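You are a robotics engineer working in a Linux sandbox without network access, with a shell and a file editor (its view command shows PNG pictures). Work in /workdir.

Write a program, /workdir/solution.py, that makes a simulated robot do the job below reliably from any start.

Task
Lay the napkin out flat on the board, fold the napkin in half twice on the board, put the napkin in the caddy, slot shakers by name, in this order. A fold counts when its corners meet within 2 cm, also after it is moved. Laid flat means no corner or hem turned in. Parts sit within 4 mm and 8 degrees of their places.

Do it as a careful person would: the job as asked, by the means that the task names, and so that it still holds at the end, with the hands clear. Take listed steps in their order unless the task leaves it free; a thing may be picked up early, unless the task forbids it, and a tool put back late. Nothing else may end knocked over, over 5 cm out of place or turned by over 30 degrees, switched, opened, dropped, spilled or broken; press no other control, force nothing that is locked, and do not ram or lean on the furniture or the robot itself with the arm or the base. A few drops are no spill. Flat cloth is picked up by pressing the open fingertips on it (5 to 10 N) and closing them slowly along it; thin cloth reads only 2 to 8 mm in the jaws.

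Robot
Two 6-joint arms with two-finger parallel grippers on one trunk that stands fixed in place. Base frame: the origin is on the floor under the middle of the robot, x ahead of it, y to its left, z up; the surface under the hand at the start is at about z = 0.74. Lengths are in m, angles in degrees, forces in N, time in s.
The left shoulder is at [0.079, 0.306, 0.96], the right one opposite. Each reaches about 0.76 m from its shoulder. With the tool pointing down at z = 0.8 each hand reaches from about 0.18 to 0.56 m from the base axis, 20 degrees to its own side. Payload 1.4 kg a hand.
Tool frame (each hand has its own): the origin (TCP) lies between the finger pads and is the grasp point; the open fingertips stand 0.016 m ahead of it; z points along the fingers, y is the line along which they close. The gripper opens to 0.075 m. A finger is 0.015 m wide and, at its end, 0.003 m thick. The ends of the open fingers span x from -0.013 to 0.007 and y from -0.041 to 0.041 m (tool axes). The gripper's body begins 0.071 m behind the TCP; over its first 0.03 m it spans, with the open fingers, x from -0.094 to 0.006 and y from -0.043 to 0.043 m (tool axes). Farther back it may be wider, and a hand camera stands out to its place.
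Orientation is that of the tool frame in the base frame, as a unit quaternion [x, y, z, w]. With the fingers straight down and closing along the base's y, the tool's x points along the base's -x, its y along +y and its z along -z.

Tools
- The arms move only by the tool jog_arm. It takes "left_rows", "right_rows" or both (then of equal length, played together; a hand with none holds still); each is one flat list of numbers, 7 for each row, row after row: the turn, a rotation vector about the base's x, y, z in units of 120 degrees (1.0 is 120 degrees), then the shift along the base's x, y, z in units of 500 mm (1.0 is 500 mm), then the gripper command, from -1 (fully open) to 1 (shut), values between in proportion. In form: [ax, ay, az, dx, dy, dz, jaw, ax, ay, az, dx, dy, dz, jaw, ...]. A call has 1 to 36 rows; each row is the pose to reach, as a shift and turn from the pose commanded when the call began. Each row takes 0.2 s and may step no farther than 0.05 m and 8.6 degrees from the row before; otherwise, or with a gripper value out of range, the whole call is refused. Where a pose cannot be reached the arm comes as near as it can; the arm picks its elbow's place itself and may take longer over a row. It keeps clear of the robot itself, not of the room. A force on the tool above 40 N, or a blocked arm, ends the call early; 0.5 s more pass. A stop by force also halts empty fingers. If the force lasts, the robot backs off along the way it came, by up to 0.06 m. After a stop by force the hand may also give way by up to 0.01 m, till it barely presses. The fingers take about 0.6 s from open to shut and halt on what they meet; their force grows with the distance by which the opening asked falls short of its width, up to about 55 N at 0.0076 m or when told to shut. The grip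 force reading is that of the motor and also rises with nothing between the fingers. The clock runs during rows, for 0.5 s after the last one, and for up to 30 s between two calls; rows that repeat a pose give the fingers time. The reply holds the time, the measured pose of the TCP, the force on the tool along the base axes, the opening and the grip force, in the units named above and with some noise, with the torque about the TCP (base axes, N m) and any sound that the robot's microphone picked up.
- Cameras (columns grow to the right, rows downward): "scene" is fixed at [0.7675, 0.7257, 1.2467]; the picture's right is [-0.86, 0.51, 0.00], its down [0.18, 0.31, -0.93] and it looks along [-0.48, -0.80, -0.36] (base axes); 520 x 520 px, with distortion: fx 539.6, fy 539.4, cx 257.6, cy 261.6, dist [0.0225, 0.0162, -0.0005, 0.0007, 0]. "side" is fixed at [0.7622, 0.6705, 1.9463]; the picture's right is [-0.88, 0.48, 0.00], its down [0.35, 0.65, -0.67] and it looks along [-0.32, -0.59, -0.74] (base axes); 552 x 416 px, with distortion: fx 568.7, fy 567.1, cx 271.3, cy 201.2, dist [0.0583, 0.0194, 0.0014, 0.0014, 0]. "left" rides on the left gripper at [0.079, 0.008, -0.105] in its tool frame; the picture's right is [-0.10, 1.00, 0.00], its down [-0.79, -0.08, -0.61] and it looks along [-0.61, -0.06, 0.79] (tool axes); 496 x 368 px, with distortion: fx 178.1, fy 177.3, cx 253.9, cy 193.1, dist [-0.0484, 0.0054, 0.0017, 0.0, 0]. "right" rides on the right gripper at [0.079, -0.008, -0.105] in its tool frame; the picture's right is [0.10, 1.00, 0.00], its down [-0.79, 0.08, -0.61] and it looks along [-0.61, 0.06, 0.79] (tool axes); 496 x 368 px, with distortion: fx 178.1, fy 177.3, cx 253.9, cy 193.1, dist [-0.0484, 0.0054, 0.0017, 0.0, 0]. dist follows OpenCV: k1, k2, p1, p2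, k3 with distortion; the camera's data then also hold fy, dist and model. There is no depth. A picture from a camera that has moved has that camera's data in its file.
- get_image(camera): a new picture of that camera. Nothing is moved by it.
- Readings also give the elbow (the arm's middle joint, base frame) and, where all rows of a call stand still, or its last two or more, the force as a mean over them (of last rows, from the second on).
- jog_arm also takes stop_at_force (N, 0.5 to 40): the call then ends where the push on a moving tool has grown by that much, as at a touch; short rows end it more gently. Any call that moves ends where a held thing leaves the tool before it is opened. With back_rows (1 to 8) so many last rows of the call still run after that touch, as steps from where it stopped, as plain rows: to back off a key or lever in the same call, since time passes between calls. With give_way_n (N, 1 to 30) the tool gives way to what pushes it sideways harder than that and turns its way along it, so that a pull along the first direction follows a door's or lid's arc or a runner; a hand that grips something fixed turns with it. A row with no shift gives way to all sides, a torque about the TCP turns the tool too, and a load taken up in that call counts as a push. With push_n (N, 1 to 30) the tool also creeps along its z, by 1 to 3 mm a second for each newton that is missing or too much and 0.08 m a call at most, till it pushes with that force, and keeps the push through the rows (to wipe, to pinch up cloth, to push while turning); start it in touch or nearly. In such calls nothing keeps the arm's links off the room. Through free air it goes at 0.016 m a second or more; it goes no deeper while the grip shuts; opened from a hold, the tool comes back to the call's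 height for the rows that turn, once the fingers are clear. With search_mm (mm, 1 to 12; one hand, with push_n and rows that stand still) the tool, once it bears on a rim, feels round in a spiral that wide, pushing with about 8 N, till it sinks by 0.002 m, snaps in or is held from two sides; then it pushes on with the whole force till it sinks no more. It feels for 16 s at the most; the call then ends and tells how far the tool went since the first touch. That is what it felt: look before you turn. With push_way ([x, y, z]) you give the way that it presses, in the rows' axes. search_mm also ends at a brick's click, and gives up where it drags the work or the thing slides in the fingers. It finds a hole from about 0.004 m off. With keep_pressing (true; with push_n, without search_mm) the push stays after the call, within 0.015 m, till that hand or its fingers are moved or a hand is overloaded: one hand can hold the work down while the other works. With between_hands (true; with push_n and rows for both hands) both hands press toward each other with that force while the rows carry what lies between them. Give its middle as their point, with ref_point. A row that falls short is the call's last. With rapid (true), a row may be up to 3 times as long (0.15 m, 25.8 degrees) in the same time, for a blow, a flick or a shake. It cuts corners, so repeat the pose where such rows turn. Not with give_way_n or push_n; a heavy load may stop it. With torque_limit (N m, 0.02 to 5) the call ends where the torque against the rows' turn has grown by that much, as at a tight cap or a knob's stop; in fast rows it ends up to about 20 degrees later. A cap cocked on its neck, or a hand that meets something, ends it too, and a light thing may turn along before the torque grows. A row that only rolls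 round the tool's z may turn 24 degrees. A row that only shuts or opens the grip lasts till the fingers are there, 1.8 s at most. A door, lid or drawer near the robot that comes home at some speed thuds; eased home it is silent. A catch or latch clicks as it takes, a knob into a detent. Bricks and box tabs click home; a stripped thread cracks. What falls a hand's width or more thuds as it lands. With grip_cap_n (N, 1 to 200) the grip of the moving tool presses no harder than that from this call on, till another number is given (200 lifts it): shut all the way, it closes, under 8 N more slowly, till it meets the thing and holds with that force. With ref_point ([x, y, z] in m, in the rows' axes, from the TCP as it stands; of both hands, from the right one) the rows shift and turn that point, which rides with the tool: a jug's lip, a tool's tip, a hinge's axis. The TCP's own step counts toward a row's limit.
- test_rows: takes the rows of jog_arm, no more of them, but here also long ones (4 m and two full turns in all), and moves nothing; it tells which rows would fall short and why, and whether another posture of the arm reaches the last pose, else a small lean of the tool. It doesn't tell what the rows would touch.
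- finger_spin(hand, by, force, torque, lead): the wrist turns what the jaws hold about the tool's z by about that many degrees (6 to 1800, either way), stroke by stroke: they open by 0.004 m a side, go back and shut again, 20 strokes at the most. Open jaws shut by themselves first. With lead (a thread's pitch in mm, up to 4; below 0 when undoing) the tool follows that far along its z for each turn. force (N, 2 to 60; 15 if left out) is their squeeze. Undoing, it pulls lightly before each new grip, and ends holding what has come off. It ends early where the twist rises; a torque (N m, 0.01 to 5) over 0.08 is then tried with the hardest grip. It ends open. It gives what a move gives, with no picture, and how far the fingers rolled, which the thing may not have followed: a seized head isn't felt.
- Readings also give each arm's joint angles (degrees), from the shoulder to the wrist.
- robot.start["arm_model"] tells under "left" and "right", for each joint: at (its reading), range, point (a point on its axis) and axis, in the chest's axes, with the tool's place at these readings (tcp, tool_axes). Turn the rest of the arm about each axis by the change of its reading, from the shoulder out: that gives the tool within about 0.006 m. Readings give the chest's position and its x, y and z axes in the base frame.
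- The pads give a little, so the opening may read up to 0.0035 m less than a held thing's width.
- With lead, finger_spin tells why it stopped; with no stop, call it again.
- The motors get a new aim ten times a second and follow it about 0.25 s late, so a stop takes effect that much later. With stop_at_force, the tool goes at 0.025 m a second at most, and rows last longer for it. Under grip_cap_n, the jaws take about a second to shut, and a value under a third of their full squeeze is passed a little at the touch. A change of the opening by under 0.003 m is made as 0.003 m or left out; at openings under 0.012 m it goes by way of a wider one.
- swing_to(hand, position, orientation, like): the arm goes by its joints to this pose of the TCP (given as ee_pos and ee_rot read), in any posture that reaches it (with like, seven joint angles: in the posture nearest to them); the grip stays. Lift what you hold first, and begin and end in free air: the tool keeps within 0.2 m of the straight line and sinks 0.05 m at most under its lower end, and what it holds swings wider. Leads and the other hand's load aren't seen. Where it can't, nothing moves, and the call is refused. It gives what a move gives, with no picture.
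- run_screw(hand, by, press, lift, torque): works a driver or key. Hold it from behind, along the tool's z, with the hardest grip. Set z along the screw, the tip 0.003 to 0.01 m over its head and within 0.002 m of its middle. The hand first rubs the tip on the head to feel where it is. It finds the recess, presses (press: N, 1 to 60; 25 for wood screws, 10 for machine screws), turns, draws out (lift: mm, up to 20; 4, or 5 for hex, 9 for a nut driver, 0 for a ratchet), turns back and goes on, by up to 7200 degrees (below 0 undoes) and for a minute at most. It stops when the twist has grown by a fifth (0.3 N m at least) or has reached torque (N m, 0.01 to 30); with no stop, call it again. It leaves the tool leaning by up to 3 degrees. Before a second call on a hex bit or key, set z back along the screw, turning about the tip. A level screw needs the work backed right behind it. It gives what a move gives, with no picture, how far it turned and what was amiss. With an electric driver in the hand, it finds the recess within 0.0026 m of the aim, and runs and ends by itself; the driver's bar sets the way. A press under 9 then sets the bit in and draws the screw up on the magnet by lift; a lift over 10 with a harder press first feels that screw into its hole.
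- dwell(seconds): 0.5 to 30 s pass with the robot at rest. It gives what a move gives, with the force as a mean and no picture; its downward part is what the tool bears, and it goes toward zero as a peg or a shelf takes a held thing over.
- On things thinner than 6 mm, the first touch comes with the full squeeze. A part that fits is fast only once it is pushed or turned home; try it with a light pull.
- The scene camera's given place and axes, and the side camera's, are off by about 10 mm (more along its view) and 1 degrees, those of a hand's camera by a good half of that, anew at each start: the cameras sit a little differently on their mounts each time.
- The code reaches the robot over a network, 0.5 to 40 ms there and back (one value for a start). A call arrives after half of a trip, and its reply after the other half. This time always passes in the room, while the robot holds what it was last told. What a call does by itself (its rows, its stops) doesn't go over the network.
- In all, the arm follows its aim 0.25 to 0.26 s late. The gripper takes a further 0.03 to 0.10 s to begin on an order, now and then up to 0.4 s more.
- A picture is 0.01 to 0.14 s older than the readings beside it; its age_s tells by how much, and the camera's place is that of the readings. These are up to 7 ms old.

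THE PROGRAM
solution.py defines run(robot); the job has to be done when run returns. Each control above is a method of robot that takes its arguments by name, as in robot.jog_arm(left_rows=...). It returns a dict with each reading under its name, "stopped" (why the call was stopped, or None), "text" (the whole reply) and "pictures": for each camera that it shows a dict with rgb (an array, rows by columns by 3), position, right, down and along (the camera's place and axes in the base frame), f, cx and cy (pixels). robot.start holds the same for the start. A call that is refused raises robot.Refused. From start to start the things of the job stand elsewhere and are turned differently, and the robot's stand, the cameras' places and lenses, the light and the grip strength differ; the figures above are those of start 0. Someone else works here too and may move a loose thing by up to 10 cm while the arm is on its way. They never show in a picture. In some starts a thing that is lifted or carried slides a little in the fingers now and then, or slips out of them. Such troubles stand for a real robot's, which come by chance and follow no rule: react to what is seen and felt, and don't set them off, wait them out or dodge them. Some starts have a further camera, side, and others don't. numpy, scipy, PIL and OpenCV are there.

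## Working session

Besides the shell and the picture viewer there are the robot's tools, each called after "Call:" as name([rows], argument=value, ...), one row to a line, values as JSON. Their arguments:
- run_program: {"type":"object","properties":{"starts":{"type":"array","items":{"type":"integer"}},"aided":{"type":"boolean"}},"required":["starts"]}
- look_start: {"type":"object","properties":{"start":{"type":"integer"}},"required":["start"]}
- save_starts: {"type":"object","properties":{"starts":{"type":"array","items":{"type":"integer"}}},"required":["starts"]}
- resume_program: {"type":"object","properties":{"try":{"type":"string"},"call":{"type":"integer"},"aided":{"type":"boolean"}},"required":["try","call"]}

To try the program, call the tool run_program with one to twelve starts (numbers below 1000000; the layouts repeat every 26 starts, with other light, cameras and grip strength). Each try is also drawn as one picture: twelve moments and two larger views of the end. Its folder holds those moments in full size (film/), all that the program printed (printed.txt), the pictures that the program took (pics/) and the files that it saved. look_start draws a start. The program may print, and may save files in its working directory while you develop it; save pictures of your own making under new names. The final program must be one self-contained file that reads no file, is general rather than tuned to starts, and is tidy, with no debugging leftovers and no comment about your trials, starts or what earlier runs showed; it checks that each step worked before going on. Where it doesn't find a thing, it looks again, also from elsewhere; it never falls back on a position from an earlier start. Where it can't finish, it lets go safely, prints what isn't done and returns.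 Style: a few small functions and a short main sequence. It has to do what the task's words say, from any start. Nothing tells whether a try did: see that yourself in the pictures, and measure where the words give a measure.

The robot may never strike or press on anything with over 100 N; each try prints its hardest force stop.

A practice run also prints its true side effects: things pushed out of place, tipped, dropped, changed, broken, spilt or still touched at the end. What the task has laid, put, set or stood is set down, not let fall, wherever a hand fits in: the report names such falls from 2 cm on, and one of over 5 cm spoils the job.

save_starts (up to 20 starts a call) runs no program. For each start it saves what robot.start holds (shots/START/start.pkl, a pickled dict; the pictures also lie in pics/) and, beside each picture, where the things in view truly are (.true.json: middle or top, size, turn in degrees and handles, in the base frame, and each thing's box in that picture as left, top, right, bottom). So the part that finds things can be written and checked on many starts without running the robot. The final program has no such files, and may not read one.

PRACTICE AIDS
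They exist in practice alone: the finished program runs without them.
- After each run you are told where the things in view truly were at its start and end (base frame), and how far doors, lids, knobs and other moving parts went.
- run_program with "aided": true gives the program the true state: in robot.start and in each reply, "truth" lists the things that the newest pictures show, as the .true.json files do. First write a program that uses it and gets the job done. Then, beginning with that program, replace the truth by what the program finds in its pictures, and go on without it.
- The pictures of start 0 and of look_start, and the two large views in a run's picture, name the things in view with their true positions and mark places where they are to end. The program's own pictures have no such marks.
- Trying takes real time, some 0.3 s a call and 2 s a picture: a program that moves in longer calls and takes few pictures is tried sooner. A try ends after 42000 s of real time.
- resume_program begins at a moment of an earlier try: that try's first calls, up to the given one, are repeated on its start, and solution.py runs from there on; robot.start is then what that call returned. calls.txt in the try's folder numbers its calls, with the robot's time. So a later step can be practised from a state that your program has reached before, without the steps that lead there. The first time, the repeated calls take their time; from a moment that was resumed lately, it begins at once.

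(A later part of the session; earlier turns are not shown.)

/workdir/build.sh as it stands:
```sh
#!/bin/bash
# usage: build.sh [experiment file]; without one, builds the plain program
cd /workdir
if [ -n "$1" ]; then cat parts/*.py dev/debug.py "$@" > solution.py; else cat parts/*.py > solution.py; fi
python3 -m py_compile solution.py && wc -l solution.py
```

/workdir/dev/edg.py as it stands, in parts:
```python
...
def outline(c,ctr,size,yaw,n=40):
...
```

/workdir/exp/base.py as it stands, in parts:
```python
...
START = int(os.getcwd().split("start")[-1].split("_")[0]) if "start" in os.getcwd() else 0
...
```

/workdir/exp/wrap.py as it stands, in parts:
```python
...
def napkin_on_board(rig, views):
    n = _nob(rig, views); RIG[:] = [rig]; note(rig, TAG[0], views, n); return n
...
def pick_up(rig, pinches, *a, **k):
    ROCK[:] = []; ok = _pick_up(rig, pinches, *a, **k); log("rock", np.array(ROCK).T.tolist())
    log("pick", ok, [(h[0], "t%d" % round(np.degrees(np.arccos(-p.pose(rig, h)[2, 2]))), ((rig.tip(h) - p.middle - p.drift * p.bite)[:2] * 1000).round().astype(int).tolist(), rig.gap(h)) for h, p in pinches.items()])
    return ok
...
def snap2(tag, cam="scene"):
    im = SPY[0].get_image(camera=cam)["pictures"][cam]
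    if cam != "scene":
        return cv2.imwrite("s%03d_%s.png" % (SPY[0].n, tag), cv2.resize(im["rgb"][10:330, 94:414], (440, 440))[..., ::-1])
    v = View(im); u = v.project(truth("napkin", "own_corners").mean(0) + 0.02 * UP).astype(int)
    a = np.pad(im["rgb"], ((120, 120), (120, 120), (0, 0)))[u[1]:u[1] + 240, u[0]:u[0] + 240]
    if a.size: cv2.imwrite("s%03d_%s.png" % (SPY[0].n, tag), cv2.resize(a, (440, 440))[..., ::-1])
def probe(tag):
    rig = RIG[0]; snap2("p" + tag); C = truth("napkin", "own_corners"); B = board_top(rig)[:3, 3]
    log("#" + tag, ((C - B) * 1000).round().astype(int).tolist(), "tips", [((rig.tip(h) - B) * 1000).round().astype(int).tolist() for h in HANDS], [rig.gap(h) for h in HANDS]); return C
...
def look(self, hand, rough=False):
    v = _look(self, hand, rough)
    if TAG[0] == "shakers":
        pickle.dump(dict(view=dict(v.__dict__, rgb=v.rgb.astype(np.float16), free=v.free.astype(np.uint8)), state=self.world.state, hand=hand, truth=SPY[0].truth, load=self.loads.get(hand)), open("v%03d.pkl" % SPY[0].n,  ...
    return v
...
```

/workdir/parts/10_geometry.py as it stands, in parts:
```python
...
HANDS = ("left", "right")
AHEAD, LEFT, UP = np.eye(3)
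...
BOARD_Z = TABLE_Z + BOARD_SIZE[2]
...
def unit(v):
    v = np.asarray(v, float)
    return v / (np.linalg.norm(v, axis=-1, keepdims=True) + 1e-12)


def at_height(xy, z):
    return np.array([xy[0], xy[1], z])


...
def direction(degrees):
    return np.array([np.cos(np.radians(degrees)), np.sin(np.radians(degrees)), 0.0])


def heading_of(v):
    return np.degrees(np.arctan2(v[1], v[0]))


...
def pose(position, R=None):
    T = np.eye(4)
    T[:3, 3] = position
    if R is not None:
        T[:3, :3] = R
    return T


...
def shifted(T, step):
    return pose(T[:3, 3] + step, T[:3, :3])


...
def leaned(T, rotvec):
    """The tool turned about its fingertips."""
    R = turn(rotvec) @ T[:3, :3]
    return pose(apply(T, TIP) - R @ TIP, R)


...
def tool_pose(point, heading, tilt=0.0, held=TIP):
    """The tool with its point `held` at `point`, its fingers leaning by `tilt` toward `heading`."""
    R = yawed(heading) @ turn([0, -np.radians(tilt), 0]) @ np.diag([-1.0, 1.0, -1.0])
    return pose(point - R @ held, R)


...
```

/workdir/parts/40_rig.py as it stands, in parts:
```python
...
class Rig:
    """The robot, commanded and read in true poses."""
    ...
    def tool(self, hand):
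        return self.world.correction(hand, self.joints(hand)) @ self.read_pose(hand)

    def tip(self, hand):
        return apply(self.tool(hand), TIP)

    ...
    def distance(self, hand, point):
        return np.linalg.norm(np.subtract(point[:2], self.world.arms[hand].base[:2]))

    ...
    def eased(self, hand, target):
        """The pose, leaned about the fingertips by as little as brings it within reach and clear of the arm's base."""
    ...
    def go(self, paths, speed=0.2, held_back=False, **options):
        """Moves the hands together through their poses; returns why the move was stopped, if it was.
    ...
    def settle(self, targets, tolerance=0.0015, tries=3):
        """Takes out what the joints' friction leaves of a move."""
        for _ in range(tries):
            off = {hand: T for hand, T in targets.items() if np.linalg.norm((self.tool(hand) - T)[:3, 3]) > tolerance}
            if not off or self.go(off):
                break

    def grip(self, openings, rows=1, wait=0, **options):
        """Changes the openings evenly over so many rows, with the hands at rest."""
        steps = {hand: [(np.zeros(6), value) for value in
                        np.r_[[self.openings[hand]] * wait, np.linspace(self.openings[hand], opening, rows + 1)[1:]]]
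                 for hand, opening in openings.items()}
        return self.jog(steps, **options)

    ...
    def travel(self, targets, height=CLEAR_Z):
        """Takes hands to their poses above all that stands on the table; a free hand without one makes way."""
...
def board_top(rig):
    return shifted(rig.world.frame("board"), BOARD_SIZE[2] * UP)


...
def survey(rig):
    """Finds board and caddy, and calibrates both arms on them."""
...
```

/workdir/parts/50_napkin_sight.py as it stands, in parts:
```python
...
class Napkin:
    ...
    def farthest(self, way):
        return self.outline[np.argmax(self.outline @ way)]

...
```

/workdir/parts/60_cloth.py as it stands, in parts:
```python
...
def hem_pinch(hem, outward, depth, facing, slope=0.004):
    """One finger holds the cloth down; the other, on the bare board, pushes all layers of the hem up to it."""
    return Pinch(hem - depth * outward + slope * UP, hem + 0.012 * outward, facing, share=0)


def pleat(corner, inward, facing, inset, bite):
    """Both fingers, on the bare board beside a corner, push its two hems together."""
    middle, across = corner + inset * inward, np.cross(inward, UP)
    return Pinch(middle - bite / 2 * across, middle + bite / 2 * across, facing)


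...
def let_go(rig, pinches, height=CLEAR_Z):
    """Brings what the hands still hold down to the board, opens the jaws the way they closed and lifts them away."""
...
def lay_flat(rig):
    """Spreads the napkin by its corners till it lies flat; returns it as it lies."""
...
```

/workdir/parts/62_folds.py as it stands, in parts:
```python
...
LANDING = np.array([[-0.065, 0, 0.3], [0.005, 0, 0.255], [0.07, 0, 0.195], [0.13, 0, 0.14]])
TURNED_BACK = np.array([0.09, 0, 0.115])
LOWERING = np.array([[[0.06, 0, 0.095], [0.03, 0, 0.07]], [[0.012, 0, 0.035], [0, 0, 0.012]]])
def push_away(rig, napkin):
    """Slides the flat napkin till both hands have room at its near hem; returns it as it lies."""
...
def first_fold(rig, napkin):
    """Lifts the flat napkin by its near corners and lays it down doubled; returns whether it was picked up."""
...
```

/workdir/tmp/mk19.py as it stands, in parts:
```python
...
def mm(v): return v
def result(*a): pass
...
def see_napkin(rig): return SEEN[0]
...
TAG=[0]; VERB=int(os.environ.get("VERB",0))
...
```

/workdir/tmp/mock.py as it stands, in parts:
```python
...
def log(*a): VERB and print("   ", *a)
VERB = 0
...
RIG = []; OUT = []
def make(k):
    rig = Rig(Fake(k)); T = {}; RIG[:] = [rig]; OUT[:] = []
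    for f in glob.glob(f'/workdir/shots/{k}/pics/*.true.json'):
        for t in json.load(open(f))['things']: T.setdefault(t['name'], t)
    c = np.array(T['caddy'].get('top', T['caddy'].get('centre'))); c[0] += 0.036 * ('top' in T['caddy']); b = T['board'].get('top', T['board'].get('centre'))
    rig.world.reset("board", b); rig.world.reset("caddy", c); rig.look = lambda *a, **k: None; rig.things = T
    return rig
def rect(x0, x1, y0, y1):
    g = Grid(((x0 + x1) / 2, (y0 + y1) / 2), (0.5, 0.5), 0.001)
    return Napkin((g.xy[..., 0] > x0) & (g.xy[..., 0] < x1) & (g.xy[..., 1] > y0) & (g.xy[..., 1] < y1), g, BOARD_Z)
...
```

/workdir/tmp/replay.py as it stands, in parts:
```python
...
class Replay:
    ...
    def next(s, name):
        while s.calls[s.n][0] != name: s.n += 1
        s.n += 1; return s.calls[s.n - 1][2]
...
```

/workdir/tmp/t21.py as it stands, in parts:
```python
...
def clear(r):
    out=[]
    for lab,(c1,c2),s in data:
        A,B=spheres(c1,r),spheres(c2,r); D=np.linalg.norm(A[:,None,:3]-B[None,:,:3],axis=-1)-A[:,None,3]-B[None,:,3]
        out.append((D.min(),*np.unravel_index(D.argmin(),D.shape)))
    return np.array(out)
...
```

```bash
cd /workdir; cat > exp/r2.py <<'E'
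def lean_toward(T, toward, angle):
    return leaned(T, np.cross(direction(toward), UP) * np.radians(angle))
def page_fold(rig, strip, V):
    s = V.get("s") or (1 if board_top(rig)[1, 3] >= 0 else -1)
    near, far = HANDS[::s]
    C = strip.corners
    A0, E0, A1, E1 = (C[2], C[3], C[1], C[0]) if s > 0 else (C[1], C[0], C[2], C[3])
    along = unit(A1 - A0 + E1 - E0); ahead = s * np.cross(along, UP); yaw = heading_of(ahead); inward = unit(along + ahead); back = unit(ahead - along)
    kind, d = V["A"]
    if kind == "push": pa, turning, inset = hem_pinch(A0, -inward, d, -45 * s, 0.002), 90, 0.8 * d * back
    if kind == "hem":
        q = strip.outline[np.linalg.norm(strip.outline - (A0 + 0.012 * ahead), axis=1).argmin()]
        pa, turning, inset = hem_pinch(q, -along, d, 0, 0.002), 0, 0.012 * ahead - 0.8 * d * along
    if kind == "pleat": pa, turning, inset = pleat(A0, inward, -135 * s, 0.012, 0.045), 90, d * back
    pinches = {near: pa}
    if not pick_up(rig, pinches, 0.012): let_go(rig, pinches); return False
    probe("heldA"); snap2("heldA", near)
    a = at_height(rig.tip(near), BOARD_Z)
    def near_pose(point, t=0, more=0): return lean_toward(tool_pose(point, pa.heading + s * t * turning), yaw - (25 + 20 * more) * s, 32 + more * (V.get("lean", 32) - 32))
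    rig.go({near: near_pose(a + 0.012 * UP)}, 0.1)
    rig.travel({far: shifted(hem_pinch(E0, back, 0.032, 45 * s).pose(rig, far), 0.07 * UP)})
    seen = napkin_on_board(rig, [rig.look(far)])
    if seen and np.linalg.norm(seen.farthest(back) - E0) < 0.045: E0 = seen.farthest(back)
    pe = pinches[far] = hem_pinch(E0, back, V.get("E", 0.027), 45 * s, 0.002)
    if not pick_up(rig, {far: pe}, 0.012): let_go(rig, pinches); return False
    probe("heldE")
    span = (rig.tip(far) - a) * [1, 1, 0]; log("span", mm([span @ ahead, span @ along])); span = (span @ ahead) * ahead
    def poses(point, t, u):
        return {near: near_pose(point, t), far: tool_pose(point + span, pe.heading - s * u * V.get("eyaw", 75))}
    def move(steps, speed=0.1):
        P = [poses(*step) for step in steps]
        return rig.go({hand: [p[hand] for p in P] for hand in HANDS}, speed)
    pull = next((p for p in np.arange(0, 0.1, 0.01) if rig.distance(far, a + span + (0.23 - p) * along) < 0.66), 0.1); log("pull", pull)
    h = V.get("h", 0.115); top = a + h * UP - pull * along
    move([(a + 0.07 * UP, 0.4, 0), (top, 1, 0), (top + 0.05 * along, 1, 0.3)]); probe("top2"); snap2("top2", near)
    def lower_corner(hands):
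        seen = napkin_on_board(rig, [rig.look(hand) for hand in hands]); return seen.farthest(-back)
    A1 = lower_corner(HANDS)
    def target(): return A1 + inset + 0.004 * back
    move([(target() - 0.12 * along + h * UP, 1, 0.7), (target() - 0.075 * along + (h - 0.018) * UP, 1, 1), (target() - 0.04 * along + 0.065 * UP, 1, 1)]); probe("mid")
    A2 = lower_corner([near]); log("lower", mm(A1 - board_top(rig)[:3, 3]), mm(A2 - A1))
    if np.linalg.norm(A2 - A1) < 0.03: A1 = A2
    z = V.get("z", 0.018)
    move([(target() - 0.015 * along + 0.04 * UP, 1, 1), (target() + max(z, 0.022) * UP, 1, 1)], 0.07); probe("low")
    rig.grip({far: 0.03}, rows=4); rig.busy.discard(far)
    T = rig.tool(far); rig.go({far: [shifted(T, -0.03 * T[:3, 2] + 0.01 * along), shifted(T, 0.1 * UP + 0.02 * ahead - 0.1 * along)]}); probe("freeE")
    T = rig.eased(near, near_pose(target() + z * UP, 1, 1))
    rig.go({near: T}, 0.05); rig.settle({near: T}, tries=2); probe("downA"); snap2("downA", near); log("lean", round(np.degrees(np.arccos(-T[2, 2]))))
    rig.grip({near: 0.03}, rows=4); probe("opened")
    rig.go({near: shifted(T, -0.05 * T[:3, 2])}, 0.08); rig.busy.clear(); return True
def low_arc():
    global TURNED_BACK
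    LANDING[-1] = [0.145, 0, 0.125]; TURNED_BACK = np.array([0.1, 0, 0.1]); LOWERING[:] = [[[0.07, 0, 0.082], [0.038, 0, 0.058]], [[0.015, 0, 0.03], [0, 0, 0.012]]]
VARIANTS = {3044: dict(A=("push", 0.023), low=1), 3070: dict(A=("push", 0.03), low=1), 3096: dict(A=("push", 0.038), low=1, E=0.035), 3122: dict(A=("pleat", 0.035), low=1, lean=45, z=0.028),
            2405: dict(A=("push", 0.023), low=1, E=0.022), 2431: dict(A=("push", 0.03)), 2457: dict(A=("hem", 0.02), low=1), 2483: dict(A=("pleat", 0.035), lean=45, z=0.028, E=0.022),
            2378: dict(A=("push", 0.026), low=1, lean=45), 2404: dict(A=("push", 0.038), low=1), 2430: dict(A=("hem", 0.024), E=0.022), 2456: dict(A=("push", 0.019), low=1, lean=15)}
def experiment(robot):
    V = VARIANTS[START]; log("V", V); CAP[0] = 190
    if V.get("low"): low_arc()
    rig = Rig(robot); survey(rig); RIG[:] = [rig]
    n = lay_flat(rig); log("FLAT"); CAP[0] = 310
    while not first_fold(rig, push_away(rig, n)): n = lay_flat(rig)
    TAG[0] = "strip"; n = see_napkin(rig); result(rig, "strip")
    TAG[0] = "fold2"
    while not page_fold(rig, n, V): TAG[0] = "again"; n = see_napkin(rig); result(rig, "again")
    TAG[0] = "square"; n = see_napkin(rig); result(rig, "square"); log("clock", time.strftime("%H:%M:%S"))
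E
./build.sh exp/base.py exp/wrap.py exp/r2.py; cat tmp/mk19.py | head -40; wc -l tmp/mock.py
```

```text
1697 solution.py
exec(open('/workdir/tmp/mock.py').read())
exec(open('/workdir/exp/p19.py').read())
PAR = dict(A=(0.02, 0.064), tip2=(0.016, -0.02, 0.003), span=0.118, lands=2, unlean=0)
def truth(*a): return np.zeros((4,3))
def truth_now(rig): return np.array([compartment(rig)[:3,3]-[0.07,0.07,0]]*4)
def spread(C): return 0
def note(*a): pass
def mm(v): return v
def result(*a): pass
def swivelled(*a): pass
def hanging(*a): probe("hang")
def landed(*a): probe("land")
def see_napkin(rig): return SEEN[0]
_l=level
def level(rig,hands,rows=10):
    for h in hands: rig.robot.r[h+"_torque"]=np.zeros(3)
    _l(rig,hands,rows)
TAG=[0]; VERB=int(os.environ.get("VERB",0))
VS=list(VARIANTS.values())
for k in range(26):
    V=VS[k%12]; PAR.update(V); rig = make(k); B = board_top(rig)[:3, 3]
    c = place_on_board(rig, NAPKIN_SIDE+0.01,(0.42,0))[:3,3]; c[0]=max(c[0],0.41); flat=rect(c[0]-0.158,c[0]+0.158,c[1]-0.158,c[1]+0.158)
    p = [max(B[0]-0.154,0.32),B[1]]; SEEN[0] = strip = rect(p[0], p[0] + 0.15, p[1] - 0.155, p[1] + 0.155)
    first_fold(rig,flat)
    g = onto_board(rig, np.array([0.42, 0, BOARD_Z]), np.array([0.185, 0.105])); g[0]=max(g[0],0.414)
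    SEEN[0] = rect(g[0]-0.158,g[0]+0.158,g[1]-0.078,g[1]+0.078)
    try: strip = turn_strip(rig, strip)
    except Unfinished as e: print(k,e); strip=SEEN[0]
    probe("turned")
    c = onto_board(rig, np.array([0.41, 0, BOARD_Z]), np.array([0.145,0.12]))
    seq=[SEEN[0]]+[rect(c[0]-0.078,c[0]+0.078,c[1]-0.078,c[1]+0.078)]*9
    napkin_on_board=lambda *a: seq.pop(0)
    second_fold(rig,strip); n=SEEN[0]=seq[0]; napkin_on_board=lambda *a: SEEN[0]
    for kind in V["irons"]: iron(rig,n,kind)
    carry(rig, n, V["carry"]); probe("end"); print(k, B[:2], V["carry"], "%.0fs" % rig.robot.t, *OUT)
41 tmp/mock.py
```

```bash
cd /workdir; cat tmp/mock.py | cut -c1-220; cat > tmp/mkr2.py <<'E'
exec(open('/workdir/tmp/mock.py').read())
exec(open('/workdir/exp/r2.py').read())
def mm(v): return v
def result(*a): pass
_l=level
def level(rig,hands,rows=10):
    for h in hands: rig.robot.r[h+"_torque"]=np.zeros(3)
    _l(rig,hands,rows)
TAG=[0]; VERB=int(os.environ.get("VERB",0))
for st,V in VARIANTS.items():
    k=st%26; rig = make(k); B = board_top(rig)[:3, 3]; s=1 if B[1]>=0 else -1
    p = [max(B[0]-0.129,0.345),B[1]]; strip = rect(p[0], p[0] + 0.15, p[1] - 0.155, p[1] + 0.155)
    def napkin_on_board(rig, views):
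        if len(rig.busy)<2: return strip
        y=rig.tip("left")[1]; 
        if not hasattr(rig,"yy"): rig.yy=y+s*0.19
        return rect(p[0],p[0]+0.15,min(rig.yy,rig.yy-s*0.15),max(rig.yy,rig.yy-s*0.15))
    page_fold(rig,strip,V); probe("end"); print(k, B[:2], V, "%.0fs" % rig.robot.t, *OUT)
E
python3 tmp/mkr2.py 2>&1 | cut -c1-420
```

```text
"""Ideal kinematic stand-in for the robot: catches errors and tells leans and misses."""
import glob, pickle, json, sys, os, time
for f in sorted(glob.glob('/workdir/parts/*.py')): exec(open(f).read())
np.set_printoptions(suppress=True, linewidth=200, precision=3)
def log(*a): VERB and print("   ", *a)
VERB = 0
def probe(tag):
    r = RIG[0]; OUT.append("%s[%s]" % (tag, " ".join("%s%d" % (h[0], round(np.degrees(np.arccos(min(1, -r.tool(h)[2, 2]))))) + ("!%d" % (1000 * r.robot.miss[h]) if r.robot.miss[h] > 0.002 else "") for h in HANDS)))
    r.robot.miss = dict.fromkeys(HANDS, 0)
def snap2(*a): pass
def rocked(*a): pass
class Fake:
    def __init__(s, k):
        s.start = pickle.load(open(f'/workdir/shots/{k}/start.pkl', 'rb')); s.r = dict(s.start); s.miss = dict.fromkeys(HANDS, 0); s.t = 0
        s.arms = {h: Arm(s.start["arm_model"][h], s.start["chest position"]) for h in HANDS}
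    def jog_arm(s, **kw):
        s.r = dict(s.r, stopped=None, text="")
        for h in HANDS:
            if h + "_rows" in kw:
                rows = np.reshape(kw[h + "_rows"], (-1, 7)); assert len(rows) <= 36; A = pose(s.r[h + "_ee_pos"], Rotation.from_quat(s.r[h + "_ee_rot"]).as_matrix()); n = len(rows)
                for row in rows[::-3][::-1]:
                    T = nudged(A, np.r_[row[3:6] * 0.5, np.radians(row[:3] * 120)]); q, m = s.arms[h].solve(T); s.miss[h] = max(s.miss[h], m)
                if "push_n" in kw: T[2, 3] -= apply(T, TIP)[2] - BOARD_Z
                s.r[h + "_ee_pos"], s.r[h + "_ee_rot"] = T[:3, 3], Rotation.from_matrix(T[:3, :3]).as_quat()
                s.r[h + "_joint angles"] = np.insert(np.degrees(q), 2, 0); s.r[h + "_finger_gap"] = max((1 - row[6]) / 2 * 0.075, 0.003)
        s.t += 0.2 * n + 0.5
        return s.r
    def test_rows(s, **kw): return dict(text="every row is in reach")
RIG = []; OUT = []
def make(k):
    rig = Rig(Fake(k)); T = {}; RIG[:] = [rig]; OUT[:] = []
    for f in glob.glob(f'/workdir/shots/{k}/pics/*.true.json'):
        for t in json.load(open(f))['things']: T.setdefault(t['name'], t)
    c = np.array(T['caddy'].get('top', T['caddy'].get('centre'))); c[0] += 0.036 * ('top' in T['caddy']); b = T['board'].get('top', T['board'].get('centre'))
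    rig.world.reset("board", b); rig.world.reset("caddy", c); rig.look = lambda *a, **k: None; rig.things = T
    return rig
def rect(x0, x1, y0, y1):
    g = Grid(((x0 + x1) / 2, (y0 + y1) / 2), (0.5, 0.5), 0.001)
    return Napkin((g.xy[..., 0] > x0) & (g.xy[..., 0] < x1) & (g.xy[..., 1] > y0) & (g.xy[..., 1] < y1), g, BOARD_Z)
SEEN = [None]
def napkin_on_board(rig, views): return SEEN[0]
2 [0.515 0.082] {'A': ('push', 0.023), 'low': 1} 39s heldA[l7 r0] heldE[l32 r15] top2[l32 r21] mid[l32 r30] low[l32 r33] freeE[l32 r33] downA[l32 r33] opened[l32 r33] end[l32 r33]
2 [0.515 0.082] {'A': ('push', 0.03), 'low': 1} 40s heldA[l7 r0] heldE[l32 r15] top2[l32 r21] mid[l32 r27] low[l32 r33] freeE[l32 r33] downA[l32 r33] opened[l32 r33] end[l32 r33]
2 [0.515 0.082] {'A': ('push', 0.038), 'low': 1, 'E': 0.035} 40s heldA[l6 r0] heldE[l32 r12] top2[l32 r21] mid[l32 r27] low[l32 r33] freeE[l32 r33] downA[l32 r33] opened[l32 r33] end[l32 r33]
2 [0.515 0.082] {'A': ('pleat', 0.035), 'low': 1, 'lean': 45, 'z': 0.028} 41s heldA[l0 r0] heldE[l32 r15] top2[l32 r21] mid[l32 r30] low[l32 r33] freeE[l32 r33] downA[l45 r33] opened[l45 r33] end[l45 r33]
13 [ 0.44 -0.26] {'A': ('push', 0.023), 'low': 1, 'E': 0.022} 38s heldA[l0 r3] heldE[l27 r32] top2[l24 r32] mid[l36 r32] low[l42 r32] freeE[l42 r32] downA[l42 r32] opened[l42 r32] end[l42 r32]
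13 [ 0.44 -0.26] {'A': ('push', 0.03)} 39s heldA[l0 r3] heldE[l27 r32] top2[l24 r32] mid[l33 r32] low[l42 r32] freeE[l42 r32] downA[l42 r32] opened[l42 r32] end[l42 r32]
13 [ 0.44 -0.26] {'A': ('hem', 0.02), 'low': 1} 38s heldA[l0 r4] heldE[l27 r32] top2[l24 r32] mid[l36 r32] low[l42 r32] freeE[l42 r32] downA[l42 r32] opened[l42 r32] end[l42 r32]
13 [ 0.44 -0.26] {'A': ('pleat', 0.035), 'lean': 45, 'z': 0.028, 'E': 0.022} 41s heldA[l0 r0] heldE[l27 r32] top2[l24 r32] mid[l36 r32] low[l42 r32] freeE[l42 r32] downA[l42 r45] opened[l42 r45] end[l42 r45]
12 [ 0.509 -0.205] {'A': ('push', 0.026), 'low': 1, 'lean': 45} 38s heldA[l0 r3] heldE[l24 r32] top2[l21 r32] mid[l30 r32] low[l36 r32] freeE[l36 r32] downA[l36 r45] opened[l36 r45] end[l36 r45]
12 [ 0.509 -0.205] {'A': ('push', 0.038), 'low': 1} 39s heldA[l0 r2] heldE[l24 r32] top2[l24 r32] mid[l30 r32] low[l36 r32] freeE[l36 r32] downA[l36 r32] opened[l36 r32] end[l36 r32]
12 [ 0.509 -0.205] {'A': ('hem', 0.024), 'E': 0.022} 37s heldA[l0 r3] heldE[l24 r32] top2[l24 r32] mid[l33 r32] low[l39 r32] freeE[l39 r32] downA[l39 r32] opened[l39 r32] end[l39 r32]
12 [ 0.509 -0.205] {'A': ('push', 0.019), 'low': 1, 'lean': 15} 38s heldA[l0 r4] heldE[l24 r32] top2[l21 r32] mid[l30 r32] low[l36 r32] freeE[l36 r32] downA[l36 r15] opened[l36 r15] end[l36 r15]
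```

Call:
run_program(starts=[3044,3070,3096,3122,2405,2431,2457,2483,2378,2404,2430,2456], aided=true)

```text
start 3044: the program ran to its end; ended at 202 s after 155 calls; force stops 0; side effects: none; picture: runs/115_start3044/film.png
truly, at the start (base frame, m): napkin middle [0.481, 0.127, 0.775], its own corners [[0.637, 0.094, 0.763], [0.554, 0.27, 0.763], [0.365, 0.101, 0.765], [0.424, -0.023, 0.763]], 45% lying open; board top [0.515, 0.082, 0.762], turned -90.0 degrees; caddy top [0.453, -0.27, 0.746], turned -90.0 degrees; cheese shaker middle [0.625, 0.341, 0.788], turned 95.0 degrees; chili shaker middle [0.319, 0.401, 0.778], turned -155.0 degrees; basil shaker middle [0.598, 0.429, 0.788], turned 10.0 degrees; garlic shaker middle [0.419, 0.372, 0.788], turned -5.0 degrees; fennel shaker middle [0.486, 0.45, 0.788], turned 114.0 degrees; board middle [0.515, 0.082, 0.751], turned -90.0 degrees; shaker stand middle [0.518, 0.405, 0.753], turned -88.0 degrees; caddy middle [0.489, -0.27, 0.755], turned -90.0 degrees
truly, at the end (base frame, m): napkin middle [0.48, 0.145, 0.77], its own corners [[0.445, 0.098, 0.783], [0.372, 0.164, 0.763], [0.374, 0.161, 0.768], [0.421, 0.168, 0.773]], 24% lying open; board top [0.515, 0.082, 0.762], turned -90.0 degrees; caddy top [0.453, -0.27, 0.746], turned -90.0 degrees; cheese shaker middle [0.625, 0.341, 0.788], turned 95.0 degrees; chili shaker middle [0.319, 0.401, 0.778], turned -155.0 degrees; basil shaker middle [0.598, 0.429, 0.788], turned 10.0 degrees; garlic shaker middle [0.419, 0.372, 0.788], turned -5.0 degrees; fennel shaker middle [0.486, 0.45, 0.788], turned 114.0 degrees; board middle [0.515, 0.082, 0.751], turned -90.0 degrees; shaker stand middle [0.518, 0.405, 0.753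], turned -88.0 degrees; caddy middle [0.489, -0.27, 0.755], turned -90.0 degrees

start 3070: the program ran to its end; ended at 200 s after 153 calls; force stops 0; side effects: none; picture: runs/115_start3070/film.png
truly, at the start (base frame, m): napkin middle [0.481, 0.127, 0.775], its own corners [[0.637, 0.095, 0.763], [0.554, 0.27, 0.763], [0.365, 0.101, 0.765], [0.424, -0.023, 0.763]], 45% lying open; board top [0.515, 0.082, 0.762], turned -90.0 degrees; caddy top [0.453, -0.27, 0.746], turned -90.0 degrees; cheese shaker middle [0.625, 0.342, 0.788], turned 95.0 degrees; chili shaker middle [0.319, 0.401, 0.778], turned -155.0 degrees; basil shaker middle [0.598, 0.429, 0.788], turned 10.0 degrees; garlic shaker middle [0.419, 0.372, 0.788], turned -5.0 degrees; fennel shaker middle [0.486, 0.45, 0.788], turned 114.0 degrees; board middle [0.515, 0.082, 0.751], turned -90.0 degrees; shaker stand middle [0.518, 0.405, 0.753], turned -88.0 degrees; caddy middle [0.489, -0.27, 0.755], turned -90.0 degrees
truly, at the end (base frame, m): napkin middle [0.435, 0.099, 0.767], its own corners [[0.369, 0.06, 0.768], [0.357, 0.16, 0.763], [0.356, 0.152, 0.763], [0.369, 0.142, 0.788]], 24% lying open; board top [0.515, 0.082, 0.762], turned -90.0 degrees; caddy top [0.453, -0.27, 0.746], turned -90.0 degrees; cheese shaker middle [0.625, 0.342, 0.788], turned 95.0 degrees; chili shaker middle [0.319, 0.401, 0.778], turned -155.0 degrees; basil shaker middle [0.598, 0.429, 0.788], turned 10.0 degrees; garlic shaker middle [0.419, 0.372, 0.788], turned -5.0 degrees; fennel shaker middle [0.486, 0.45, 0.788], turned 114.0 degrees; board middle [0.515, 0.082, 0.751], turned -90.0 degrees; shaker stand middle [0.518, 0.405, 0.753], turned -88.0 degrees; caddy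 middle [0.489, -0.27, 0.755], turned -90.0 degrees

start 3096: the program ran to its end; ended at 203 s after 152 calls; force stops 0; side effects: none; picture: runs/115_start3096/film.png
truly, at the start (base frame, m): napkin middle [0.481, 0.127, 0.775], its own corners [[0.637, 0.094, 0.763], [0.554, 0.27, 0.763], [0.365, 0.101, 0.765], [0.424, -0.023, 0.763]], 45% lying open; board top [0.515, 0.082, 0.762], turned -90.0 degrees; caddy top [0.453, -0.27, 0.746], turned -90.0 degrees; cheese shaker middle [0.625, 0.341, 0.788], turned 95.0 degrees; chili shaker middle [0.319, 0.401, 0.778], turned -155.0 degrees; basil shaker middle [0.598, 0.429, 0.788], turned 10.0 degrees; garlic shaker middle [0.419, 0.372, 0.788], turned -5.0 degrees; fennel shaker middle [0.486, 0.45, 0.788], turned 114.0 degrees; board middle [0.515, 0.082, 0.751], turned -90.0 degrees; caddy middle [0.489, -0.27, 0.755], turned -90.0 degrees; shaker stand middle [0.518, 0.405, 0.753], turned -88.0 degrees
truly, at the end (base frame, m): napkin middle [0.482, 0.118, 0.768], its own corners [[0.441, 0.183, 0.776], [0.376, 0.155, 0.763], [0.377, 0.144, 0.77], [0.429, 0.174, 0.788]], 27% lying open; board top [0.515, 0.082, 0.762], turned -90.0 degrees; caddy top [0.453, -0.27, 0.746], turned -90.0 degrees; cheese shaker middle [0.625, 0.341, 0.788], turned 95.0 degrees; chili shaker middle [0.319, 0.401, 0.778], turned -155.0 degrees; basil shaker middle [0.598, 0.429, 0.788], turned 10.0 degrees; garlic shaker middle [0.419, 0.372, 0.788], turned -5.0 degrees; fennel shaker middle [0.486, 0.45, 0.788], turned 114.0 degrees; board middle [0.515, 0.082, 0.751], turned -90.0 degrees; shaker stand middle [0.518, 0.405, 0.753], turned -88.0 degrees; caddy middle [0.489, -0.27, 0.755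], turned -90.0 degrees

start 3122: the program ran to its end; ended at 201 s after 143 calls; force stops 0; side effects: none; picture: runs/115_start3122/film.png
truly, at the start (base frame, m): napkin middle [0.481, 0.127, 0.775], its own corners [[0.637, 0.095, 0.763], [0.554, 0.27, 0.763], [0.365, 0.101, 0.765], [0.424, -0.023, 0.763]], 45% lying open; board top [0.515, 0.082, 0.762], turned -90.0 degrees; caddy top [0.453, -0.27, 0.746], turned -90.0 degrees; cheese shaker middle [0.625, 0.342, 0.788], turned 95.0 degrees; chili shaker middle [0.319, 0.401, 0.778], turned -155.0 degrees; basil shaker middle [0.598, 0.429, 0.788], turned 10.0 degrees; garlic shaker middle [0.419, 0.372, 0.788], turned -5.0 degrees; fennel shaker middle [0.486, 0.45, 0.788], turned 114.0 degrees; board middle [0.515, 0.082, 0.751], turned -90.0 degrees; caddy middle [0.489, -0.27, 0.755], turned -90.0 degrees; shaker stand middle [0.518, 0.405, 0.753], turned -88.0 degrees
truly, at the end (base frame, m): napkin middle [0.406, 0.162, 0.771], its own corners [[0.424, 0.202, 0.782], [0.393, 0.223, 0.763], [0.388, 0.22, 0.764], [0.395, 0.206, 0.787]], 26% lying open; board top [0.515, 0.082, 0.762], turned -90.0 degrees; caddy top [0.453, -0.27, 0.746], turned -90.0 degrees; cheese shaker middle [0.625, 0.342, 0.788], turned 95.0 degrees; chili shaker middle [0.319, 0.401, 0.778], turned -155.0 degrees; basil shaker middle [0.598, 0.429, 0.788], turned 10.0 degrees; garlic shaker middle [0.419, 0.372, 0.788], turned -5.0 degrees; fennel shaker middle [0.486, 0.45, 0.788], turned 114.0 degrees; board middle [0.515, 0.082, 0.751], turned -90.0 degrees; shaker stand middle [0.518, 0.405, 0.753], turned -88.0 degrees; caddy middle [0.489, -0.27, 0.755], turned -90.0 degrees

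start 2405: the program ran to its end; ended at 316 s after 250 calls; force stops 0; side effects: napkin is still touched; picture: runs/115_start2405/film.png
truly, at the start (base frame, m): napkin middle [0.485, -0.249, 0.775], its own corners [[0.631, -0.287, 0.775], [0.559, -0.107, 0.763], [0.364, -0.266, 0.763], [0.414, -0.396, 0.763]], 45% lying open; board top [0.44, -0.26, 0.762], turned -90.0 degrees; caddy top [0.403, -0.62, 0.746], turned -90.0 degrees; cheese shaker middle [0.613, 0.032, 0.778], turned -3.0 degrees; chili shaker middle [0.294, 0.038, 0.788], turned -175.0 degrees; basil shaker middle [0.501, 0.108, 0.788], turned -110.0 degrees; garlic shaker middle [0.396, 0.016, 0.788], turned -109.0 degrees; fennel shaker middle [0.419, 0.124, 0.788], turned -2.0 degrees; board middle [0.44, -0.26, 0.751], turned -90.0 degrees; shaker stand middle [0.421, 0.095, 0.753], turned -81.0 degrees; caddy middle [0.439, -0.62, 0.755], turned -90.0 degrees
truly, at the end (base frame, m): napkin middle [0.456, -0.254, 0.81], its own corners [[0.329, -0.414, 0.763], [0.36, -0.104, 0.763], [0.489, -0.131, 0.871], [0.478, -0.409, 0.9]], 54% lying open; board top [0.44, -0.26, 0.762], turned -90.0 degrees; caddy top [0.403, -0.62, 0.746], turned -90.0 degrees; cheese shaker middle [0.613, 0.032, 0.778], turned -3.0 degrees; chili shaker middle [0.294, 0.038, 0.788], turned -175.0 degrees; basil shaker middle [0.501, 0.108, 0.788], turned -110.0 degrees; garlic shaker middle [0.396, 0.016, 0.788], turned -109.0 degrees; fennel shaker middle [0.419, 0.124, 0.788], turned -2.0 degrees; board middle [0.44, -0.26, 0.751], turned -90.0 degrees; caddy middle [0.439, -0.62, 0.755], turned -90.0 degrees; shaker stand middle [0.421, 0.095, 0.753], turned -81.0 degrees

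start 2431: the program ran to its end; ended at 256 s after 206 calls; force stops 0; side effects: none; picture: runs/115_start2431/film.png
truly, at the start (base frame, m): napkin middle [0.485, -0.249, 0.775], its own corners [[0.631, -0.287, 0.775], [0.559, -0.107, 0.763], [0.364, -0.266, 0.763], [0.414, -0.396, 0.763]], 45% lying open; board top [0.44, -0.26, 0.762], turned -90.0 degrees; caddy top [0.403, -0.62, 0.746], turned -90.0 degrees; cheese shaker middle [0.613, 0.032, 0.778], turned -3.0 degrees; chili shaker middle [0.294, 0.038, 0.788], turned -175.0 degrees; basil shaker middle [0.501, 0.108, 0.788], turned -110.0 degrees; garlic shaker middle [0.396, 0.016, 0.788], turned -109.0 degrees; fennel shaker middle [0.419, 0.124, 0.788], turned -2.0 degrees; board middle [0.44, -0.26, 0.751], turned -90.0 degrees; shaker stand middle [0.421, 0.095, 0.753], turned -81.0 degrees; caddy middle [0.439, -0.62, 0.755], turned -90.0 degrees
truly, at the end (base frame, m): napkin middle [0.392, -0.177, 0.766], its own corners [[0.298, -0.233, 0.763], [0.304, -0.223, 0.768], [0.297, -0.23, 0.763], [0.293, -0.216, 0.763]], 27% lying open; board top [0.44, -0.26, 0.762], turned -90.0 degrees; caddy top [0.403, -0.62, 0.746], turned -90.0 degrees; cheese shaker middle [0.613, 0.032, 0.778], turned -3.0 degrees; chili shaker middle [0.294, 0.038, 0.788], turned -175.0 degrees; basil shaker middle [0.501, 0.108, 0.788], turned -110.0 degrees; garlic shaker middle [0.396, 0.016, 0.788], turned -109.0 degrees; fennel shaker middle [0.419, 0.124, 0.788], turned -2.0 degrees; board middle [0.44, -0.26, 0.751], turned -90.0 degrees; caddy middle [0.439, -0.62, 0.755], turned -90.0 degrees; shaker stand middle [0.421, 0.095, 0.753], turned -81.0 degrees

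start 2457: the program ran to its end; ended at 255 s after 200 calls; force stops 0; side effects: none; picture: runs/115_start2457/film.png
truly, at the start (base frame, m): napkin middle [0.485, -0.249, 0.775], its own corners [[0.631, -0.287, 0.775], [0.559, -0.107, 0.763], [0.364, -0.266, 0.763], [0.414, -0.396, 0.763]], 45% lying open; board top [0.44, -0.26, 0.762], turned -90.0 degrees; caddy top [0.403, -0.62, 0.746], turned -90.0 degrees; cheese shaker middle [0.613, 0.032, 0.778], turned -3.0 degrees; chili shaker middle [0.294, 0.038, 0.788], turned -175.0 degrees; basil shaker middle [0.501, 0.108, 0.788], turned -110.0 degrees; garlic shaker middle [0.396, 0.016, 0.788], turned -109.0 degrees; fennel shaker middle [0.419, 0.124, 0.788], turned -2.0 degrees; board middle [0.44, -0.26, 0.751], turned -90.0 degrees; shaker stand middle [0.421, 0.095, 0.753], turned -81.0 degrees; caddy middle [0.439, -0.62, 0.755], turned -90.0 degrees
truly, at the end (base frame, m): napkin middle [0.411, -0.232, 0.767], its own corners [[0.325, -0.293, 0.763], [0.333, -0.252, 0.78], [0.322, -0.267, 0.78], [0.32, -0.28, 0.763]], 23% lying open; board top [0.44, -0.26, 0.762], turned -90.0 degrees; caddy top [0.403, -0.62, 0.746], turned -90.0 degrees; cheese shaker middle [0.613, 0.032, 0.778], turned -3.0 degrees; chili shaker middle [0.294, 0.038, 0.788], turned -175.0 degrees; basil shaker middle [0.501, 0.108, 0.788], turned -110.0 degrees; garlic shaker middle [0.396, 0.016, 0.788], turned -109.0 degrees; fennel shaker middle [0.419, 0.124, 0.788], turned -2.0 degrees; board middle [0.44, -0.26, 0.751], turned -90.0 degrees; caddy middle [0.439, -0.62, 0.755], turned -90.0 degrees; shaker stand middle [0.421, 0.095, 0.753], turned -81.0 degrees

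start 2483: the program ran to its end; ended at 311 s after 238 calls; force stops 1, the hardest at 40 N; side effects: napkin is still touched; picture: runs/115_start2483/film.png
truly, at the start (base frame, m): napkin middle [0.485, -0.249, 0.775], its own corners [[0.631, -0.287, 0.775], [0.559, -0.107, 0.763], [0.364, -0.266, 0.763], [0.414, -0.396, 0.763]], 45% lying open; board top [0.44, -0.26, 0.762], turned -90.0 degrees; caddy top [0.403, -0.62, 0.746], turned -90.0 degrees; cheese shaker middle [0.613, 0.032, 0.778], turned -3.0 degrees; chili shaker middle [0.294, 0.038, 0.788], turned -175.0 degrees; basil shaker middle [0.501, 0.108, 0.788], turned -110.0 degrees; garlic shaker middle [0.396, 0.016, 0.788], turned -109.0 degrees; fennel shaker middle [0.419, 0.124, 0.788], turned -2.0 degrees; board middle [0.44, -0.26, 0.751], turned -90.0 degrees; shaker stand middle [0.421, 0.095, 0.753], turned -81.0 degrees; caddy middle [0.439, -0.62, 0.755], turned -90.0 degrees
truly, at the end (base frame, m): napkin middle [0.361, -0.155, 0.772], its own corners [[0.286, -0.254, 0.763], [0.319, -0.163, 0.833], [0.322, -0.158, 0.837], [0.282, -0.24, 0.764]], 28% lying open; board top [0.44, -0.26, 0.762], turned -90.0 degrees; caddy top [0.403, -0.62, 0.746], turned -90.0 degrees; cheese shaker middle [0.613, 0.032, 0.778], turned -3.0 degrees; chili shaker middle [0.294, 0.038, 0.788], turned -175.0 degrees; basil shaker middle [0.501, 0.108, 0.788], turned -110.0 degrees; garlic shaker middle [0.396, 0.016, 0.788], turned -109.0 degrees; fennel shaker middle [0.419, 0.124, 0.788], turned -2.0 degrees; board middle [0.44, -0.26, 0.751], turned -90.0 degrees; shaker stand middle [0.421, 0.095, 0.753], turned -81.0 degrees

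start 2378: the program ran to its end; ended at 208 s after 160 calls; force stops 0; side effects: none; picture: runs/115_start2378/film.png
truly, at the start (base frame, m): napkin middle [0.54, -0.223, 0.775], its own corners [[0.684, -0.269, 0.776], [0.621, -0.086, 0.763], [0.422, -0.236, 0.763], [0.463, -0.364, 0.763]], 44% lying open; board top [0.509, -0.205, 0.762], turned -90.0 degrees; caddy top [0.453, -0.57, 0.746], turned -90.0 degrees; cheese shaker middle [0.634, 0.085, 0.788], turned 60.0 degrees; chili shaker middle [0.331, 0.137, 0.778], turned -65.0 degrees; basil shaker middle [0.643, 0.159, 0.788], turned -4.0 degrees; garlic shaker middle [0.459, 0.07, 0.788], turned 27.0 degrees; fennel shaker middle [0.48, 0.173, 0.788], turned 136.0 degrees; board middle [0.509, -0.205, 0.751], turned -90.0 degrees; shaker stand middle [0.537, 0.142, 0.753], turned -86.0 degrees
truly, at the end (base frame, m): napkin middle [0.406, -0.155, 0.767], its own corners [[0.312, -0.219, 0.763], [0.327, -0.207, 0.769], [0.315, -0.217, 0.769], [0.315, -0.209, 0.764]], 26% lying open; board top [0.509, -0.205, 0.762], turned -90.0 degrees; caddy top [0.453, -0.57, 0.746], turned -90.0 degrees; cheese shaker middle [0.634, 0.085, 0.788], turned 60.0 degrees; chili shaker middle [0.331, 0.137, 0.778], turned -65.0 degrees; basil shaker middle [0.643, 0.159, 0.788], turned -4.0 degrees; garlic shaker middle [0.459, 0.07, 0.788], turned 27.0 degrees; fennel shaker middle [0.48, 0.173, 0.788], turned 136.0 degrees; board middle [0.509, -0.205, 0.751], turned -90.0 degrees; shaker stand middle [0.537, 0.142, 0.753], turned -86.0 degrees; caddy middle [0.489, -0.57, 0.755], turned -90.0 degrees

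start 2404: the program ran to its end; ended at 204 s after 151 calls; force stops 0; side effects: none; picture: runs/115_start2404/film.png
truly, at the start (base frame, m): napkin middle [0.54, -0.223, 0.775], its own corners [[0.684, -0.269, 0.776], [0.621, -0.086, 0.763], [0.422, -0.236, 0.763], [0.463, -0.364, 0.763]], 44% lying open; board top [0.509, -0.205, 0.762], turned -90.0 degrees; caddy top [0.453, -0.57, 0.746], turned -90.0 degrees; cheese shaker middle [0.634, 0.085, 0.788], turned 60.0 degrees; chili shaker middle [0.331, 0.137, 0.778], turned -65.0 degrees; basil shaker middle [0.643, 0.159, 0.788], turned -4.0 degrees; garlic shaker middle [0.459, 0.07, 0.788], turned 27.0 degrees; fennel shaker middle [0.48, 0.173, 0.788], turned 136.0 degrees; board middle [0.509, -0.205, 0.751], turned -90.0 degrees; shaker stand middle [0.537, 0.142, 0.753], turned -86.0 degrees
truly, at the end (base frame, m): napkin middle [0.392, -0.156, 0.767], its own corners [[0.304, -0.223, 0.761], [0.331, -0.202, 0.775], [0.307, -0.201, 0.784], [0.308, -0.216, 0.763]], 26% lying open; board top [0.509, -0.205, 0.762], turned -90.0 degrees; caddy top [0.453, -0.57, 0.746], turned -90.0 degrees; cheese shaker middle [0.634, 0.085, 0.788], turned 60.0 degrees; chili shaker middle [0.331, 0.137, 0.778], turned -65.0 degrees; basil shaker middle [0.643, 0.159, 0.788], turned -4.0 degrees; garlic shaker middle [0.459, 0.07, 0.788], turned 27.0 degrees; fennel shaker middle [0.48, 0.173, 0.788], turned 136.0 degrees; board middle [0.509, -0.205, 0.751], turned -90.0 degrees; shaker stand middle [0.537, 0.142, 0.753], turned -86.0 degrees; caddy middle [0.489, -0.57, 0.755], turned -90.0 degrees

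start 2430: the program ran to its end; ended at 261 s after 197 calls; force stops 0; side effects: none; picture: runs/115_start2430/film.png
truly, at the start (base frame, m): napkin middle [0.54, -0.223, 0.775], its own corners [[0.684, -0.269, 0.776], [0.621, -0.086, 0.763], [0.422, -0.236, 0.763], [0.463, -0.364, 0.763]], 44% lying open; board top [0.509, -0.205, 0.762], turned -90.0 degrees; caddy top [0.453, -0.57, 0.746], turned -90.0 degrees; cheese shaker middle [0.634, 0.085, 0.788], turned 60.0 degrees; chili shaker middle [0.331, 0.137, 0.778], turned -65.0 degrees; basil shaker middle [0.643, 0.159, 0.788], turned -4.0 degrees; garlic shaker middle [0.459, 0.07, 0.788], turned 27.0 degrees; fennel shaker middle [0.48, 0.173, 0.788], turned 136.0 degrees; board middle [0.509, -0.205, 0.751], turned -90.0 degrees; shaker stand middle [0.537, 0.142, 0.753], turned -86.0 degrees; caddy middle [0.489, -0.57, 0.755], turned -90.0 degrees
truly, at the end (base frame, m): napkin middle [0.456, -0.304, 0.772], its own corners [[0.387, -0.369, 0.763], [0.379, -0.343, 0.786], [0.377, -0.364, 0.775], [0.388, -0.366, 0.764]], 19% lying open; board top [0.509, -0.205, 0.762], turned -90.0 degrees; caddy top [0.453, -0.57, 0.746], turned -90.0 degrees; cheese shaker middle [0.634, 0.085, 0.788], turned 60.0 degrees; chili shaker middle [0.331, 0.137, 0.778], turned -65.0 degrees; basil shaker middle [0.643, 0.159, 0.788], turned -4.0 degrees; garlic shaker middle [0.459, 0.07, 0.788], turned 27.0 degrees; fennel shaker middle [0.48, 0.173, 0.788], turned 136.0 degrees; board middle [0.509, -0.205, 0.751], turned -90.0 degrees; shaker stand middle [0.537, 0.142, 0.753], turned -86.0 degrees; caddy middle [0.489, -0.57, 0.755], turned -90.0 degrees

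start 2456: the program ran to its end; ended at 269 s after 208 calls; force stops 0; side effects: none; picture: runs/115_start2456/film.png
truly, at the start (base frame, m): napkin middle [0.54, -0.223, 0.775], its own corners [[0.684, -0.269, 0.776], [0.621, -0.086, 0.763], [0.422, -0.236, 0.763], [0.463, -0.364, 0.763]], 44% lying open; board top [0.509, -0.205, 0.762], turned -90.0 degrees; caddy top [0.453, -0.57, 0.746], turned -90.0 degrees; cheese shaker middle [0.634, 0.085, 0.788], turned 60.0 degrees; chili shaker middle [0.331, 0.137, 0.778], turned -65.0 degrees; basil shaker middle [0.643, 0.159, 0.788], turned -4.0 degrees; garlic shaker middle [0.459, 0.07, 0.788], turned 27.0 degrees; fennel shaker middle [0.48, 0.173, 0.788], turned 136.0 degrees; board middle [0.509, -0.205, 0.751], turned -90.0 degrees; shaker stand middle [0.537, 0.142, 0.753], turned -86.0 degrees; caddy middle [0.489, -0.57, 0.755], turned -90.0 degrees
truly, at the end (base frame, m): napkin middle [0.417, -0.161, 0.768], its own corners [[0.335, -0.215, 0.763], [0.352, -0.207, 0.794], [0.33, -0.21, 0.796], [0.339, -0.201, 0.763]], 23% lying open; board top [0.509, -0.205, 0.762], turned -90.0 degrees; caddy top [0.453, -0.57, 0.746], turned -90.0 degrees; cheese shaker middle [0.634, 0.085, 0.788], turned 60.0 degrees; chili shaker middle [0.331, 0.137, 0.778], turned -65.0 degrees; basil shaker middle [0.643, 0.159, 0.788], turned -4.0 degrees; garlic shaker middle [0.459, 0.07, 0.788], turned 27.0 degrees; fennel shaker middle [0.48, 0.173, 0.788], turned 136.0 degrees; board middle [0.509, -0.205, 0.751], turned -90.0 degrees; shaker stand middle [0.537, 0.142, 0.753], turned -86.0 degrees; caddy middle [0.489, -0.57, 0.755], turned -90.0 degrees
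```

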